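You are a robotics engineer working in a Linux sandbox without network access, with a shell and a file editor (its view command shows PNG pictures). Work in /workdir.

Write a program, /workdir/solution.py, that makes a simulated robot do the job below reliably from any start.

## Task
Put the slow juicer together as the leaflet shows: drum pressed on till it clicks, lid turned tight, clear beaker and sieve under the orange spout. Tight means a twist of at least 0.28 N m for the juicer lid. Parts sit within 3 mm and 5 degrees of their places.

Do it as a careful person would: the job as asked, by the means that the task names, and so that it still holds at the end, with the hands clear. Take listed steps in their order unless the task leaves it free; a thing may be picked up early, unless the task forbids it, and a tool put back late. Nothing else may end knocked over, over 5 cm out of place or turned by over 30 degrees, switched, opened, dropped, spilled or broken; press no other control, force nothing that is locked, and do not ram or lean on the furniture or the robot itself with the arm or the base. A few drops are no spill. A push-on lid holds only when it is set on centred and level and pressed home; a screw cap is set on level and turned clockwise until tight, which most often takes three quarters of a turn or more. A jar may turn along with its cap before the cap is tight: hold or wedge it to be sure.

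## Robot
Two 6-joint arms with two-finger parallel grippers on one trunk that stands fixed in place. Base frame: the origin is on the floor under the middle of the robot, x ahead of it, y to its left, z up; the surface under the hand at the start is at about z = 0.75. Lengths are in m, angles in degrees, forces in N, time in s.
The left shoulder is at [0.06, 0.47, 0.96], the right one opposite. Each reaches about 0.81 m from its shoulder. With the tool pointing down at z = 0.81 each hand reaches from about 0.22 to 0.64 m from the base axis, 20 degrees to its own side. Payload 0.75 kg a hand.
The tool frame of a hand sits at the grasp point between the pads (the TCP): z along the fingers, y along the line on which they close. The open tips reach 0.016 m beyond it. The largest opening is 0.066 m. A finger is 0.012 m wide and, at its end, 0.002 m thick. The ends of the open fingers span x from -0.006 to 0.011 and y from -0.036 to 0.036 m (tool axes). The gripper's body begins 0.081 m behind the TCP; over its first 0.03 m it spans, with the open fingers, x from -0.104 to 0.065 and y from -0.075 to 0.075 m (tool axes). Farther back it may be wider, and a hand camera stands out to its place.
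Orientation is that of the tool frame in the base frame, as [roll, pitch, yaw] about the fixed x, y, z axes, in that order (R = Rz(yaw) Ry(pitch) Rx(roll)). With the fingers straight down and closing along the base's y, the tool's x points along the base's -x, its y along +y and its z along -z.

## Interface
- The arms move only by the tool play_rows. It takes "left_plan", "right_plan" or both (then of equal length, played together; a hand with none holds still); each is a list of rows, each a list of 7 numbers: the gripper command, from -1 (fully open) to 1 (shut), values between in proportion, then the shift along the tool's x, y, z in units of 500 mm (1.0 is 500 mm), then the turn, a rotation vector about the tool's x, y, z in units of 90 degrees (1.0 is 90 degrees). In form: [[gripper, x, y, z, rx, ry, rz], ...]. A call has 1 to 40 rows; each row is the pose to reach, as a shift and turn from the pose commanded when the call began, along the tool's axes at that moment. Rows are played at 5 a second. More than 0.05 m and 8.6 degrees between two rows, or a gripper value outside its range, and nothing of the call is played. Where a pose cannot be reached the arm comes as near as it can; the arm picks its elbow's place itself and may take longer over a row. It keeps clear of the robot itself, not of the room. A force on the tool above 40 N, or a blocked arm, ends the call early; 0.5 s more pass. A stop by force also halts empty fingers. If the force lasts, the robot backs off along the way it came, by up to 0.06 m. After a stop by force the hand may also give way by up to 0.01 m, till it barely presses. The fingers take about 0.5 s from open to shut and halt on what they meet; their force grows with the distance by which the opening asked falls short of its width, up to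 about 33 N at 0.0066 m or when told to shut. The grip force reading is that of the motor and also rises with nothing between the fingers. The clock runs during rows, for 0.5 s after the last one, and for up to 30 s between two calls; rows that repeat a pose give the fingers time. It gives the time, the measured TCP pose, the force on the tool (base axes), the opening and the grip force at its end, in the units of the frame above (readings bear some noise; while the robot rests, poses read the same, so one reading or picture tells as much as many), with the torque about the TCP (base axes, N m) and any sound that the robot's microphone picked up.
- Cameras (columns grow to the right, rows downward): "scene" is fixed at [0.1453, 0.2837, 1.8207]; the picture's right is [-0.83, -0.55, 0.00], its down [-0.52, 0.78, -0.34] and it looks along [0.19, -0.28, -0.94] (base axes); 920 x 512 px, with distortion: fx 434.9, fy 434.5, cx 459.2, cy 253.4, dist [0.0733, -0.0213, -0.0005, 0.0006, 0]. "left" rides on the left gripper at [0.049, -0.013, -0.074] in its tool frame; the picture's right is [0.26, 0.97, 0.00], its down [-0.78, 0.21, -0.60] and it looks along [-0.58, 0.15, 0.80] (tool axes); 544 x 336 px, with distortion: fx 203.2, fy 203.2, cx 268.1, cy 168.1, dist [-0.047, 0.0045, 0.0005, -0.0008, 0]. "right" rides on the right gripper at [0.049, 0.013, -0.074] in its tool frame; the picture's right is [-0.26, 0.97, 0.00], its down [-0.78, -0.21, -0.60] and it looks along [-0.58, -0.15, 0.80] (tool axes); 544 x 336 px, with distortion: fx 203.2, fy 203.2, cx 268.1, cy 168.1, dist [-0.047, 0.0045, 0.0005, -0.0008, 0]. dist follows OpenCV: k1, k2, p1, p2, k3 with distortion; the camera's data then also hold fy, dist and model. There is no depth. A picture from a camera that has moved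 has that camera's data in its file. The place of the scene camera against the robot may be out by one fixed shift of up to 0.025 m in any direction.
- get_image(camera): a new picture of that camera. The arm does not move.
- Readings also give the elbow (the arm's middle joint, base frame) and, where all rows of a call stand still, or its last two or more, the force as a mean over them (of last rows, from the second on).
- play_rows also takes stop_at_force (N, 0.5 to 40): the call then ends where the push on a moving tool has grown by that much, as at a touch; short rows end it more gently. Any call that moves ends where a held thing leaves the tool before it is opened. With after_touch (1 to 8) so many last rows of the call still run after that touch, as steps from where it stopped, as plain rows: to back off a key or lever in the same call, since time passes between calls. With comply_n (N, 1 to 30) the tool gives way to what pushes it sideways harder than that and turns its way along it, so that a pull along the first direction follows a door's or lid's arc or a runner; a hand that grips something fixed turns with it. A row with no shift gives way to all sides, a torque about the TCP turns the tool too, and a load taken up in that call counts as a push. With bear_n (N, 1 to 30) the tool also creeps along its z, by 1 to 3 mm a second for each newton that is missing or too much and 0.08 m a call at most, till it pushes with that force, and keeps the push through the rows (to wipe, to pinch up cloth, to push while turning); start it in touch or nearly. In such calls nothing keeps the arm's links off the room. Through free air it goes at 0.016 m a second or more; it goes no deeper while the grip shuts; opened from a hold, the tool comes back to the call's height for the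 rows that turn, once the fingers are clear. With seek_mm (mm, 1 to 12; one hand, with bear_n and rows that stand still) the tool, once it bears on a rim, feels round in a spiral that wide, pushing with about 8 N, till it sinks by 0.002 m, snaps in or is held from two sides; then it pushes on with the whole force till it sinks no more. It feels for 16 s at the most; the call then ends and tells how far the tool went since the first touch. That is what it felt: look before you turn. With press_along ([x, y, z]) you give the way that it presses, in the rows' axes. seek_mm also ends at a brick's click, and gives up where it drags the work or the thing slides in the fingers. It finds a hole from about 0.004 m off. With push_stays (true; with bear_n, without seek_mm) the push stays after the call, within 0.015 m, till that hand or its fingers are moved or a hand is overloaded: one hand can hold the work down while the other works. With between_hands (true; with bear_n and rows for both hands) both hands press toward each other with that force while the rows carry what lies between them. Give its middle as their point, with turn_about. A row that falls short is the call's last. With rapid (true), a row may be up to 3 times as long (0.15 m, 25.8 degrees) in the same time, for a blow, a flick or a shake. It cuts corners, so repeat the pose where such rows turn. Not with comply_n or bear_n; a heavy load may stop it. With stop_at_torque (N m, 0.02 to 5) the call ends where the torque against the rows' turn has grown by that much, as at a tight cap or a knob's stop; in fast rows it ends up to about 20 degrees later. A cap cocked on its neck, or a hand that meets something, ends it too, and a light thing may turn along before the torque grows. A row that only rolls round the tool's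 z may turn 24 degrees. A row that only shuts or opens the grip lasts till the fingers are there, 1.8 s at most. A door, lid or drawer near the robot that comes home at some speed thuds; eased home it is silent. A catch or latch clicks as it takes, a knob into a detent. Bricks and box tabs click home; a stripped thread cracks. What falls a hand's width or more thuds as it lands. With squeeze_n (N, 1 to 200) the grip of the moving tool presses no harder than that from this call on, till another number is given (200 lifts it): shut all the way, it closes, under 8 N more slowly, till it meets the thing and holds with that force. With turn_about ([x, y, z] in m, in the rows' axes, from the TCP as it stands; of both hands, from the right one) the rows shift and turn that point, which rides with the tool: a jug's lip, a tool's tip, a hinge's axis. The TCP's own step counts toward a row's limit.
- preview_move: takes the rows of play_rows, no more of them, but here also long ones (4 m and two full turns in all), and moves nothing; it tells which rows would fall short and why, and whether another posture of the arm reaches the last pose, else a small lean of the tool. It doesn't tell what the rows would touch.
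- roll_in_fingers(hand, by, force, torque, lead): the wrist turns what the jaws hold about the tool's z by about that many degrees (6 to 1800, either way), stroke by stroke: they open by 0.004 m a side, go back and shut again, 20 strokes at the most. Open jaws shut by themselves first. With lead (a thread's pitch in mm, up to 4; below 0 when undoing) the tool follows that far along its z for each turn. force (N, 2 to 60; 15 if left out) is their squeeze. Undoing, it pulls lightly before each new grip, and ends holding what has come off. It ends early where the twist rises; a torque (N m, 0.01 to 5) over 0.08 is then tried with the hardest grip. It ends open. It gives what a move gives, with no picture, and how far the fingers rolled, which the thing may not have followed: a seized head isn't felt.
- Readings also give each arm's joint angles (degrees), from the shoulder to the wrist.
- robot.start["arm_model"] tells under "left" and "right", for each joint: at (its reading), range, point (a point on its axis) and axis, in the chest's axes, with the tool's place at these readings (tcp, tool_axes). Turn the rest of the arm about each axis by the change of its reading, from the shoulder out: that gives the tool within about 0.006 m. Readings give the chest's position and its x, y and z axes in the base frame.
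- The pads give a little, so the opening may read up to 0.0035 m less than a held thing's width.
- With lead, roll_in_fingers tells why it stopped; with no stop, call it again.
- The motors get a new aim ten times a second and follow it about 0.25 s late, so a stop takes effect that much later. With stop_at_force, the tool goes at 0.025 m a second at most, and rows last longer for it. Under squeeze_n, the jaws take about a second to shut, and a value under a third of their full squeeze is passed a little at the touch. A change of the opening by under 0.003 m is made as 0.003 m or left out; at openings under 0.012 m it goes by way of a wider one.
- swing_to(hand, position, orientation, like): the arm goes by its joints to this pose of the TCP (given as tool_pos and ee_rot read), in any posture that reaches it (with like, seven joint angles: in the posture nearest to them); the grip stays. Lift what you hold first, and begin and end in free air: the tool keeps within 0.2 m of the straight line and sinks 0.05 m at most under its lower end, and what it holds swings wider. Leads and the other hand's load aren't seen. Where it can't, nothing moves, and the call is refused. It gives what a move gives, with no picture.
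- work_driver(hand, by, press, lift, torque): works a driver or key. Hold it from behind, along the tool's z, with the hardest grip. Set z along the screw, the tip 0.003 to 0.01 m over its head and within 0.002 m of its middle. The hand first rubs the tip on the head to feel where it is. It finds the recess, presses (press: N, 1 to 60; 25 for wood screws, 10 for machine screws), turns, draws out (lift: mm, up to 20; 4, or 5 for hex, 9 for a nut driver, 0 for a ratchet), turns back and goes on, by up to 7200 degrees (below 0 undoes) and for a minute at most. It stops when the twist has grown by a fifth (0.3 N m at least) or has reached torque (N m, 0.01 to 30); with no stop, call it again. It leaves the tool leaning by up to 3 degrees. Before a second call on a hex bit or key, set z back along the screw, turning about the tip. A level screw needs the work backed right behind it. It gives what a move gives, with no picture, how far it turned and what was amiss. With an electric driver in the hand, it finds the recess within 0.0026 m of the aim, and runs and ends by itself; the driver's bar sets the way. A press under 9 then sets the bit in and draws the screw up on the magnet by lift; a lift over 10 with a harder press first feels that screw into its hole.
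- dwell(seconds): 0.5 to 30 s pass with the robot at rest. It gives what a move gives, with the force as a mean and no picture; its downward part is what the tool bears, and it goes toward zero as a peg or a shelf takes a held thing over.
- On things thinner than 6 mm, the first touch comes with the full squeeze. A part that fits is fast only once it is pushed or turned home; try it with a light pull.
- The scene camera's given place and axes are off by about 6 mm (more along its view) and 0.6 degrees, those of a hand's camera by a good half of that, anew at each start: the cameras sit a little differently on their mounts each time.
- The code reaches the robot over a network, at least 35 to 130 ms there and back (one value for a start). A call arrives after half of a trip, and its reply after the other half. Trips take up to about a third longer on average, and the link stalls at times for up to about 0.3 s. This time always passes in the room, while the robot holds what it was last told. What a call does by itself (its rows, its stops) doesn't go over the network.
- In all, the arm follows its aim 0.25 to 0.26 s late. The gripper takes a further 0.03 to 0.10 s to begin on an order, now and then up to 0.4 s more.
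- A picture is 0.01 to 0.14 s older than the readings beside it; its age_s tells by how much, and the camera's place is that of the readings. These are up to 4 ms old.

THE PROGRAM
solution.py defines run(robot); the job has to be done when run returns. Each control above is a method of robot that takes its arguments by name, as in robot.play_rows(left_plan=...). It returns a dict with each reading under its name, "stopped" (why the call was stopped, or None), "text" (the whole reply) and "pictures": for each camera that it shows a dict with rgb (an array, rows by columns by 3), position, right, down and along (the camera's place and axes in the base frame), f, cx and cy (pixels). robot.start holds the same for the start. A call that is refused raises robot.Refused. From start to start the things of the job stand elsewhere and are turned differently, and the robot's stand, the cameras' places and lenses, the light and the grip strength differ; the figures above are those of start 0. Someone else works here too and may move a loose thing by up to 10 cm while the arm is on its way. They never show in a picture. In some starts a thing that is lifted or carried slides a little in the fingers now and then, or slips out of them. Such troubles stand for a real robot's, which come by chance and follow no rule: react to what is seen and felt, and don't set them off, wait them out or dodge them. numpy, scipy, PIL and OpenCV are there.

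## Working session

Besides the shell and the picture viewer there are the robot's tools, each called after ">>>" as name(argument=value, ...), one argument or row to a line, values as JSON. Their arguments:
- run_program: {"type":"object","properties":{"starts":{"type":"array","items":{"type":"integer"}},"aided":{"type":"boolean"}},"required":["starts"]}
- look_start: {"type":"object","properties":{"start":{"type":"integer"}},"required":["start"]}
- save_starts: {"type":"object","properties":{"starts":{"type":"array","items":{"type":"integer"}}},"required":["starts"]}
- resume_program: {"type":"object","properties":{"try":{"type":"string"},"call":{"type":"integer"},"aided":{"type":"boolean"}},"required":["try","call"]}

Start 0 reads:
time_s: 0.0
left_tool_pos: [0.3452, 0.0697, 0.9921]
left_ee_rot: [178.9, -0.8, 179.7]
left_contact_force: [-0.3, 0.4, 0.2]
left_torque: [0.06, 0.01, 0.04]
left_width: 0.066
left_grip_force: 0.1
left_joint angles: [54.5, 28.7, 0.0, 61.9, 0.1, 90.9, 54.1]
left_elbow: [0.1742, 0.3099, 1.1951]
right_tool_pos: [0.2932, -0.1991, 1.0996]
right_ee_rot: [-179.1, -0.7, -179.8]
right_contact_force: [-0.1, -0.3, -0.3]
right_torque: [-0.03, 0.05, 0.01]
right_width: 0.066
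right_grip_force: 0.1
right_joint angles: [49.3, 0.9, 0.0, 81.5, 0.0, 98.8, 49.1]
right_elbow: [0.102, -0.421, 1.2591]
chest position: [-0.0001, -0.0002, 0.9599]
chest axes: [[1.0, -0.0002, 0.0], [0.0002, 1.0, 0.0], [0.0, 0.0, 1.0]]
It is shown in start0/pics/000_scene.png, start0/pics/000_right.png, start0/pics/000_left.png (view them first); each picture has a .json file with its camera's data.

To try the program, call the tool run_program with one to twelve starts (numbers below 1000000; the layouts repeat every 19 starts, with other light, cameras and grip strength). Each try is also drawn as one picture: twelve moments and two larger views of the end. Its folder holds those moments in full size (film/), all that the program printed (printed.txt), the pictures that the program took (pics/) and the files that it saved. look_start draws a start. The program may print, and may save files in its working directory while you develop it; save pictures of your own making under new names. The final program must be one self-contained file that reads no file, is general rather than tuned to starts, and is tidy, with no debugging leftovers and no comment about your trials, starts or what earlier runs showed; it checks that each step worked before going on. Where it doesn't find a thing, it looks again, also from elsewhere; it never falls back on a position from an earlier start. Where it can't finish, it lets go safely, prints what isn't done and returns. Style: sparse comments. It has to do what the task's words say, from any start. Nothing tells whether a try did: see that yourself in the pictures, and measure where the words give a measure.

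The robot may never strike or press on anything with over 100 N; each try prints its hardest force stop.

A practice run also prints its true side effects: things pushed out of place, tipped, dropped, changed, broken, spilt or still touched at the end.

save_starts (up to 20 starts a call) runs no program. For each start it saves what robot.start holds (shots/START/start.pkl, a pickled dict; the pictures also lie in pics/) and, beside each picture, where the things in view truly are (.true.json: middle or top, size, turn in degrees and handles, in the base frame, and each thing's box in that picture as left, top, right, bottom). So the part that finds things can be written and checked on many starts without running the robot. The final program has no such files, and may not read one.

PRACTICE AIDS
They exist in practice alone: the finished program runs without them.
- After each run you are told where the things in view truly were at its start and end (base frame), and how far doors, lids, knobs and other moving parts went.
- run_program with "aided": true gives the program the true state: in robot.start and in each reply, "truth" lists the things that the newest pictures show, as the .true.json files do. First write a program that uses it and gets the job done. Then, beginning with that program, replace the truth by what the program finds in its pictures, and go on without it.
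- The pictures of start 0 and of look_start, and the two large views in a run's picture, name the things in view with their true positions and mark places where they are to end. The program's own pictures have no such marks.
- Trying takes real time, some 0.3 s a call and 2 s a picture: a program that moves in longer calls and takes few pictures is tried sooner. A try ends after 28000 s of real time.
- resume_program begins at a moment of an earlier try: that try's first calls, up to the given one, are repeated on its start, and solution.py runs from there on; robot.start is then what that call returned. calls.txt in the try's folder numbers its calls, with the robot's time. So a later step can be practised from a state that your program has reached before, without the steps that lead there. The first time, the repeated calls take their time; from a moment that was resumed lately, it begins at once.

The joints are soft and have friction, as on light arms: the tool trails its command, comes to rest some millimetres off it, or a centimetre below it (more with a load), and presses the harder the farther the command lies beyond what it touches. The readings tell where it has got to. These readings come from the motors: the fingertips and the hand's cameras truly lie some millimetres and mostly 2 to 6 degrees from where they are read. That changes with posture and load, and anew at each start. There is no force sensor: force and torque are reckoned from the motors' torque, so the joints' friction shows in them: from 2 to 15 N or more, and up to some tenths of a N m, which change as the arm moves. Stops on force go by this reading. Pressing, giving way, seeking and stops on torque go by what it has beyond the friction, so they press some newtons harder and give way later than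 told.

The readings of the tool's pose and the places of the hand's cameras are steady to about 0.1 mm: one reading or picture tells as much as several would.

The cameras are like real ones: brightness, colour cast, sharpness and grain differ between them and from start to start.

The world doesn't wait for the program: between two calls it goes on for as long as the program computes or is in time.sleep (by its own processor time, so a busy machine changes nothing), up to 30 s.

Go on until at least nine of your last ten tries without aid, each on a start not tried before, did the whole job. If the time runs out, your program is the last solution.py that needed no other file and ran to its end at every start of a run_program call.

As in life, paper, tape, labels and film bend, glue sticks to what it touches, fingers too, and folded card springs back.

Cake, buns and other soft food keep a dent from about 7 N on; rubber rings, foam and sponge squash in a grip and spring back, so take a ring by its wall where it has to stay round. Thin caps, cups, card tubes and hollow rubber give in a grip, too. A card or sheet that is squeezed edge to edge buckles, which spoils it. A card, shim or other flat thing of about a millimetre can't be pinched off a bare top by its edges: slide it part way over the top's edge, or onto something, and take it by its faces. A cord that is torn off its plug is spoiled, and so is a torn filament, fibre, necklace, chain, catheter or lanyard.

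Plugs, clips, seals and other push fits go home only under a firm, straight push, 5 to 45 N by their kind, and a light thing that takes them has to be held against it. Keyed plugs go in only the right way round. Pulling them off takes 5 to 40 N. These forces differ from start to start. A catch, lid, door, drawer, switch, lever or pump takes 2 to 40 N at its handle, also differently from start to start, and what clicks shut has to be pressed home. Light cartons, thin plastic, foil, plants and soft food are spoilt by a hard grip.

```bash
cd /workdir; ls -laR . | head -50; cat start0/pics/*.json; nproc; free -g; python3 -c "import cv2, scipy, numpy, sys; print(cv2.__version__, scipy.__version__, numpy.__version__, sys.version)"; pip list 2>/dev/null
```

```text
.:
total 16
drwxr-xr-x  4 agent agent 4096 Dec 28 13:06 .
drwxr-xr-x 22 root  root  4096 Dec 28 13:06 ..
drwxr-xr-x  2 agent agent 4096 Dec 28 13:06 pics
drwxr-xr-x  3 agent agent 4096 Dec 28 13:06 start0

./pics:
total 8
drwxr-xr-x 2 agent agent 4096 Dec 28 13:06 .
drwxr-xr-x 4 agent agent 4096 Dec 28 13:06 ..

./start0:
total 12
drwxr-xr-x 3 agent agent 4096 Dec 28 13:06 .
drwxr-xr-x 4 agent agent 4096 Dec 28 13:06 ..
drwxr-xr-x 2 agent agent 4096 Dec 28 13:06 pics

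./start0/pics:
total 1192
drwxr-xr-x 2 agent agent   4096 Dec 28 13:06 .
drwxr-xr-x 3 agent agent   4096 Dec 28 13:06 ..
-rw-r--r-- 1 agent agent    274 Jan  1  1970 000_left.json
-rw-r--r-- 1 agent agent 274628 Jan  1  1970 000_left.png
-rw-r--r-- 1 agent agent    276 Jan  1  1970 000_right.json
-rw-r--r-- 1 agent agent 246798 Jan  1  1970 000_right.png
-rw-r--r-- 1 agent agent    278 Jan  1  1970 000_scene.json
-rw-r--r-- 1 agent agent 668685 Jan  1  1970 000_scene.png
{"position": [0.2979, 0.0557, 1.0676], "right": [-0.2506, 0.9678, 0.0236], "down": [0.786, 0.1891, 0.5886], "along": [0.5652, 0.166, -0.8081], "f": 203.2, "cx": 268.1, "cy": 168.1, "fy": 203.2, "dist": [-0.047, 0.0045, 0.0005, -0.0008, 0], "model": "radial", "age_s": 0.046}{"position": [0.2446, -0.1847, 1.1747], "right": [0.2527, 0.9674, -0.0165], "down": [0.7836, -0.1946, 0.59], "along": [0.5676, -0.162, -0.8072], "f": 203.2, "cx": 268.1, "cy": 168.1, "fy": 203.2, "dist": [-0.047, 0.0045, 0.0005, -0.0008, 0], "model": "radial", "age_s": 0.044}{"position": [0.1453, 0.2837, 1.8207], "right": [-0.8327, -0.5538, 0.0], "down": [-0.5207, 0.7828, -0.3407], "along": [0.1887, -0.2837, -0.9402], "f": 434.9, "cx": 459.2, "cy": 253.4, "fy": 434.5, "dist": [0.0733, -0.0213, -0.0005, 0.0006, 0], "model": "radial", "age_s": 0.096}2
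               total        used        free      shared  buff/cache   available
Mem:               3           0           3           0           0           3
Swap:              0           0           0
4.12.0 1.16.1 2.3.5 3.13.15 (main, Aug  5 2026, 12:25:43) [GCC 15.3.0]
```

View /workdir/start0/pics/000_scene.png

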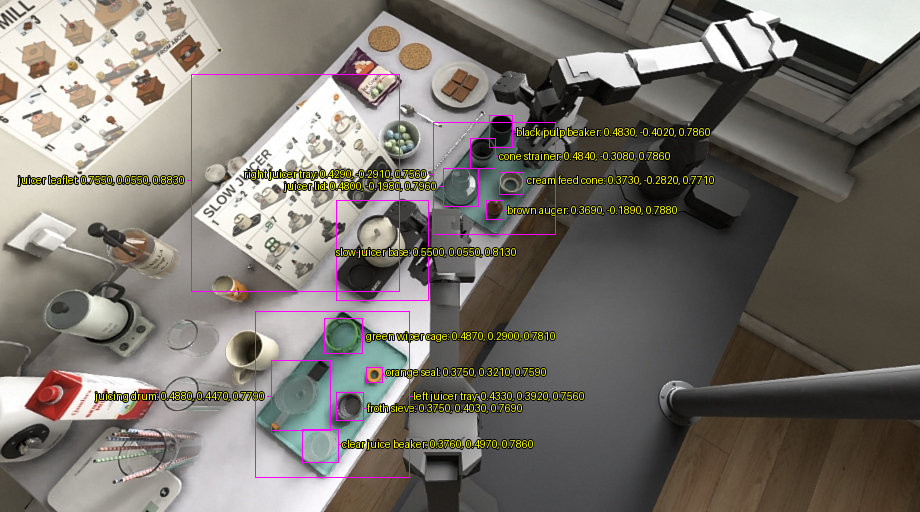

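View /workdir/start0/pics/000_right.png

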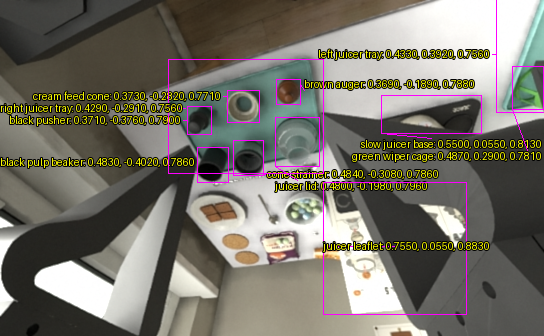

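View /workdir/start0/pics/000_left.png

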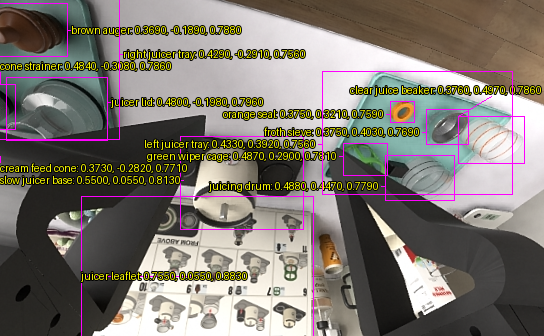

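>>> save_starts(
  starts=[0,1,2,3,4,5,6,7,8,9,10,11,12,13,14,15,16,17,18],
)

```text
shots/0: start.pkl, pics/000_scene.true.json, pics/000_right.true.json, pics/000_left.true.json
shots/1: start.pkl, pics/000_scene.true.json, pics/000_right.true.json, pics/000_left.true.json
shots/2: start.pkl, pics/000_scene.true.json, pics/000_right.true.json, pics/000_left.true.json
shots/3: start.pkl, pics/000_scene.true.json, pics/000_right.true.json, pics/000_left.true.json
shots/4: start.pkl, pics/000_scene.true.json, pics/000_right.true.json, pics/000_left.true.json
shots/5: start.pkl, pics/000_scene.true.json, pics/000_right.true.json, pics/000_left.true.json
shots/6: start.pkl, pics/000_scene.true.json, pics/000_right.true.json, pics/000_left.true.json
shots/7: start.pkl, pics/000_scene.true.json, pics/000_right.true.json, pics/000_left.true.json
shots/8: start.pkl, pics/000_scene.true.json, pics/000_right.true.json, pics/000_left.true.json
shots/9: start.pkl, pics/000_scene.true.json, pics/000_right.true.json, pics/000_left.true.json
shots/10: start.pkl, pics/000_scene.true.json, pics/000_right.true.json, pics/000_left.true.json
shots/11: start.pkl, pics/000_scene.true.json, pics/000_right.true.json, pics/000_left.true.json
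shots/12: start.pkl, pics/000_scene.true.json, pics/000_right.true.json, pics/000_left.true.json
shots/13: start.pkl, pics/000_scene.true.json, pics/000_right.true.json, pics/000_left.true.json
shots/14: start.pkl, pics/000_scene.true.json, pics/000_right.true.json, pics/000_left.true.json
shots/15: start.pkl, pics/000_scene.true.json, pics/000_right.true.json, pics/000_left.true.json
shots/16: start.pkl, pics/000_scene.true.json, pics/000_right.true.json, pics/000_left.true.json
shots/17: start.pkl, pics/000_scene.true.json, pics/000_right.true.json, pics/000_left.true.json
shots/18: start.pkl, pics/000_scene.true.json, pics/000_right.true.json, pics/000_left.true.json
```

```bash
cd /workdir; ls -la shots/0 shots/0/pics; cat shots/0/pics/000_scene.true.json; echo; python3 -c "
import pickle
s=pickle.load(open('shots/0/start.pkl','rb'))
for k,v in s.items():
    if k=='pictures':
        for c,p in v.items(): print(c,{a:(b.shape if hasattr(b,'shape') and a=='rgb' else b) for a,b in p.items()})
    else: print(k,':',v)
"
```

```text
shots/0:
total 2468
drwxr-xr-x  3 agent agent    4096 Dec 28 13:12 .
drwxr-xr-x 21 agent agent    4096 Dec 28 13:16 ..
drwxr-xr-x  2 agent agent    4096 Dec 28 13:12 pics
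-rw-r--r--  1 agent agent 2514780 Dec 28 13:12 start.pkl

shots/0/pics:
total 1148
drwxr-xr-x 2 agent agent   4096 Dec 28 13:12 .
drwxr-xr-x 3 agent agent   4096 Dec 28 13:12 ..
-rw-r--r-- 1 agent agent    274 Jan  1  1970 000_left.json
-rw-r--r-- 1 agent agent 252891 Jan  1  1970 000_left.png
-rw-r--r-- 1 agent agent   2581 Jan  1  1970 000_left.true.json
-rw-r--r-- 1 agent agent    276 Jan  1  1970 000_right.json
-rw-r--r-- 1 agent agent 227928 Jan  1  1970 000_right.png
-rw-r--r-- 1 agent agent   2530 Jan  1  1970 000_right.true.json
-rw-r--r-- 1 agent agent    278 Jan  1  1970 000_scene.json
-rw-r--r-- 1 agent agent 655505 Jan  1  1970 000_scene.png
-rw-r--r-- 1 agent agent   2622 Jan  1  1970 000_scene.true.json
{"time_s": 0.0, "things": [{"name": "slow juicer base", "centre": [0.55, 0.055, 0.813], "size": [0.27, 0.12, 0.126], "yaw": -90.0, "tilt": 0, "foot_top_z": [0.75, 0.876], "box": [336, 200, 428, 300]}, {"name": "green wiper cage", "centre": [0.487, 0.29, 0.781], "size": [0.075, 0.075, 0.055], "yaw": -90.0, "tilt": 0, "foot_top_z": [0.754, 0.809], "box": [324, 318, 362, 353]}, {"name": "clear juice beaker", "centre": [0.376, 0.497, 0.786], "size": [0.059, 0.059, 0.064], "yaw": -90.0, "tilt": 0, "foot_top_z": [0.754, 0.818], "box": [302, 429, 338, 462]}, {"name": "froth sieve", "centre": [0.375, 0.403, 0.769], "size": [0.059, 0.059, 0.031], "yaw": -90.0, "tilt": 0, "foot_top_z": [0.754, 0.785], "box": [336, 392, 363, 420]}, {"name": "orange seal", "centre": [0.375, 0.321, 0.759], "size": [0.034, 0.034, 0.01], "yaw": -90.0, "tilt": 0, "foot_top_z": [0.754, 0.764], "box": [366, 367, 382, 382]}, {"name": "cone strainer", "centre": [0.484, -0.308, 0.786], "size": [0.066, 0.066, 0.065], "yaw": -91.0, "tilt": 0, "foot_top_z": [0.754, 0.819], "box": [470, 138, 495, 168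]}, {"name": "black pulp beaker", "centre": [0.483, -0.402, 0.786], "size": [0.059, 0.059, 0.064], "yaw": -91.0, "tilt": 0, "foot_top_z": [0.754, 0.818], "box": [489, 115, 512, 147]}, {"name": "brown auger", "centre": [0.369, -0.189, 0.788], "size": [0.046, 0.046, 0.069], "yaw": -91.0, "tilt": 0, "foot_top_z": [0.754, 0.823], "box": [486, 200, 503, 219]}, {"name": "cream feed cone", "centre": [0.373, -0.282, 0.771], "size": [0.062, 0.062, 0.034], "yaw": -91.0, "tilt": 0, "foot_top_z": [0.754, 0.788], "box": [499, 172, 523, 194]}, {"name": "black pusher", "centre": [0.371, -0.376, 0.79], "size": [0.04, 0.04, 0.072], "yaw": -91.0, "tilt": 0, "foot_top_z": [0.754, 0.826]}, {"name": "juicing drum", "centre": [0.488, 0.447, 0.779], "size": [0.166, 0.086, 0.05], "yaw": -90.0, "tilt": 0, "foot_top_z": [0.754, 0.804], "box": [271, 360, 330, 430]}, {"name": "juicer lid", "centre": [0.48, -0.198, 0.796], "size": [0.094, 0.094, 0.084], "yaw": -91.0, "tilt": 0, "foot_top_z": [0.754, 0.838], "box": [443, 168, 478, 206]}, {"name": "right juicer tray", "centre": [0.429, -0.291, 0.756], "size": [0.3, 0.21, 0.012], "yaw": -91.0, "tilt": 0, "foot_top_z": [0.75, 0.762], "box": [433, 122, 555, 234]}, {"name": "left juicer tray", "centre": [0.433, 0.392, 0.756], "size": [0.3, 0.21, 0.012], "yaw": -90.0, "tilt": 0, "foot_top_z": [0.75, 0.762], "box": [255, 311, 409, 477]}, {"name": "juicer leaflet", "centre": [0.755, 0.055, 0.883], "size": [0.42, 0.193, 0.265], "yaw": -90.0, "tilt": 0, "foot_top_z": [0.75, 1.015], "box": [191, 74, 399, 291]}]}
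stopped : None
text : time_s: 0.0
left_tool_pos: [0.3452, 0.0697, 0.9921]
left_ee_rot: [178.9, -0.8, 179.7]
left_contact_force: [-0.3, 0.4, 0.2]
left_torque: [0.06, 0.01, 0.04]
left_width: 0.066
left_grip_force: 0.1
left_joint angles: [54.5, 28.7, 0.0, 61.9, 0.1, 90.9, 54.1]
left_elbow: [0.1742, 0.3099, 1.1951]
right_tool_pos: [0.2932, -0.1991, 1.0996]
right_ee_rot: [-179.1, -0.7, -179.8]
right_contact_force: [-0.1, -0.3, -0.3]
right_torque: [-0.03, 0.05, 0.01]
right_width: 0.066
right_grip_force: 0.1
right_joint angles: [49.3, 0.9, 0.0, 81.5, 0.0, 98.8, 49.1]
right_elbow: [0.102, -0.421, 1.2591]
chest position: [-0.0001, -0.0002, 0.9599]
chest axes: [[1.0, -0.0002, 0.0], [0.0002, 1.0, 0.0], [0.0, 0.0, 1.0]]
time_s : 0.0
left_tool_pos : [0.3452, 0.0697, 0.9921]
left_ee_rot : [178.9, -0.8, 179.7]
left_contact_force : [-0.3, 0.4, 0.2]
left_torque : [0.06, 0.01, 0.04]
left_width : 0.066
left_grip_force : 0.1
left_joint angles : [54.5, 28.7, 0.0, 61.9, 0.1, 90.9, 54.1]
left_elbow : [0.1742, 0.3099, 1.1951]
right_tool_pos : [0.2932, -0.1991, 1.0996]
right_ee_rot : [-179.1, -0.7, -179.8]
right_contact_force : [-0.1, -0.3, -0.3]
right_torque : [-0.03, 0.05, 0.01]
right_width : 0.066
right_grip_force : 0.1
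right_joint angles : [49.3, 0.9, 0.0, 81.5, 0.0, 98.8, 49.1]
right_elbow : [0.102, -0.421, 1.2591]
chest position : [-0.0001, -0.0002, 0.9599]
chest axes : [[1.0, -0.0002, 0.0], [0.0002, 1.0, 0.0], [0.0, 0.0, 1.0]]
scene {'position': array([0.1453, 0.2837, 1.8207]), 'right': array([-0.8327, -0.5538,  0.    ]), 'down': array([-0.5207,  0.7828, -0.3407]), 'along': array([ 0.1887, -0.2837, -0.9402]), 'f': 434.9, 'cx': 459.2, 'cy': 253.4, 'fy': 434.5, 'dist': array([ 0.0733, -0.0213, -0.0005,  0.0006,  0.    ]), 'model': 'radial', 'age_s': 0.096, 'rgb': (512, 920, 3)}
right {'position': array([ 0.2446, -0.1847,  1.1747]), 'right': array([ 0.2527,  0.9674, -0.0165]), 'down': array([ 0.7836, -0.1946,  0.59  ]), 'along': array([ 0.5676, -0.162 , -0.8072]), 'f': 203.2, 'cx': 268.1, 'cy': 168.1, 'fy': 203.2, 'dist': array([-0.047 ,  0.0045,  0.0005, -0.0008,  0.    ]), 'model': 'radial', 'age_s': 0.044, 'rgb': (336, 544, 3)}
left {'position': array([0.2979, 0.0557, 1.0676]), 'right': array([-0.2506,  0.9678,  0.0236]), 'down': array([0.786 , 0.1891, 0.5886]), 'along': array([ 0.5652,  0.166 , -0.8081]), 'f': 203.2, 'cx': 268.1, 'cy': 168.1, 'fy': 203.2, 'dist': array([-0.047 ,  0.0045,  0.0005, -0.0008,  0.    ]), 'model': 'radial', 'age_s': 0.046, 'rgb': (336, 544, 3)}
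arm_model : {'left': {'at': [54.48, 28.68, 0.0, 61.85, 0.09, 90.86, 54.12], 'range': [[-175.0, 175.0], [-104.0, 70.0], [0.0, 0.0], [2.0, 178.0], [-175.0, 175.0], [-105.0, 126.0], [-175.0, 175.0]], 'point': [[0.06, 0.47, -0.0481], [0.06, 0.47, 0.0], [0.06, 0.47, 0.0], [0.174, 0.3103, 0.2346], [0.2902, 0.1475, 0.2327], [0.3483, 0.0661, 0.2318], [0.3467, 0.0681, 0.1271]], 'axis': [[0.0, 0.0, -1.0], [0.8139, 0.581, 0.0], [0.0, 0.0, 0.0], [0.8139, 0.581, 0.0], [-0.5809, 0.8139, 0.0094], [0.8139, 0.581, -0.0016], [0.0154, -0.0189, 0.9997]], 'slides': [False, False, False, False, False, False, False], 'tcp': [0.3453, 0.0699, 0.0321], 'tool_axes': [[-0.9999, 0.0054, 0.0148], [0.0057, 0.9998, 0.0188], [-0.0147, 0.0189, -0.9997]]}, 'right': {'at': [49.33, 0.85, 0.0, 81.46, -0.04, 98.81, 49.1], 'range': [[-175.0, 175.0], [-104.0, 70.0], [0.0, 0.0], [2.0, 178.0], [-175.0, 175.0], [-105.0, 126.0], [-175.0, 175.0]], 'point': [[0.06, -0.47, -0.048], [0.06, -0.47, 0.0], [0.06, -0.47, 0.0], [0.1017, -0.4214, 0.2991], [0.2309, -0.2711, 0.3258], [0.2955, -0.1959, 0.3392], [0.2942, -0.1975, 0.2345]], 'axis': [[0.0, 0.0, 1.0], [-0.7585, 0.6517, 0.0], [0.0, 0.0, 0.0], [-0.7585, 0.6517, 0.0], [0.6458, 0.7517, 0.1337], [-0.7585, 0.6517, -0.0007], [-0.0122, -0.0154, -0.9998]], 'slides': [False, False, False, False, False, False, False], 'tcp': [0.2931, -0.199, 0.1395], 'tool_axes': [[-0.9999, -0.0031, 0.0115], [-0.0033, 0.9999, -0.0153], [-0.0115, -0.0154, -0.9998]]}}
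```

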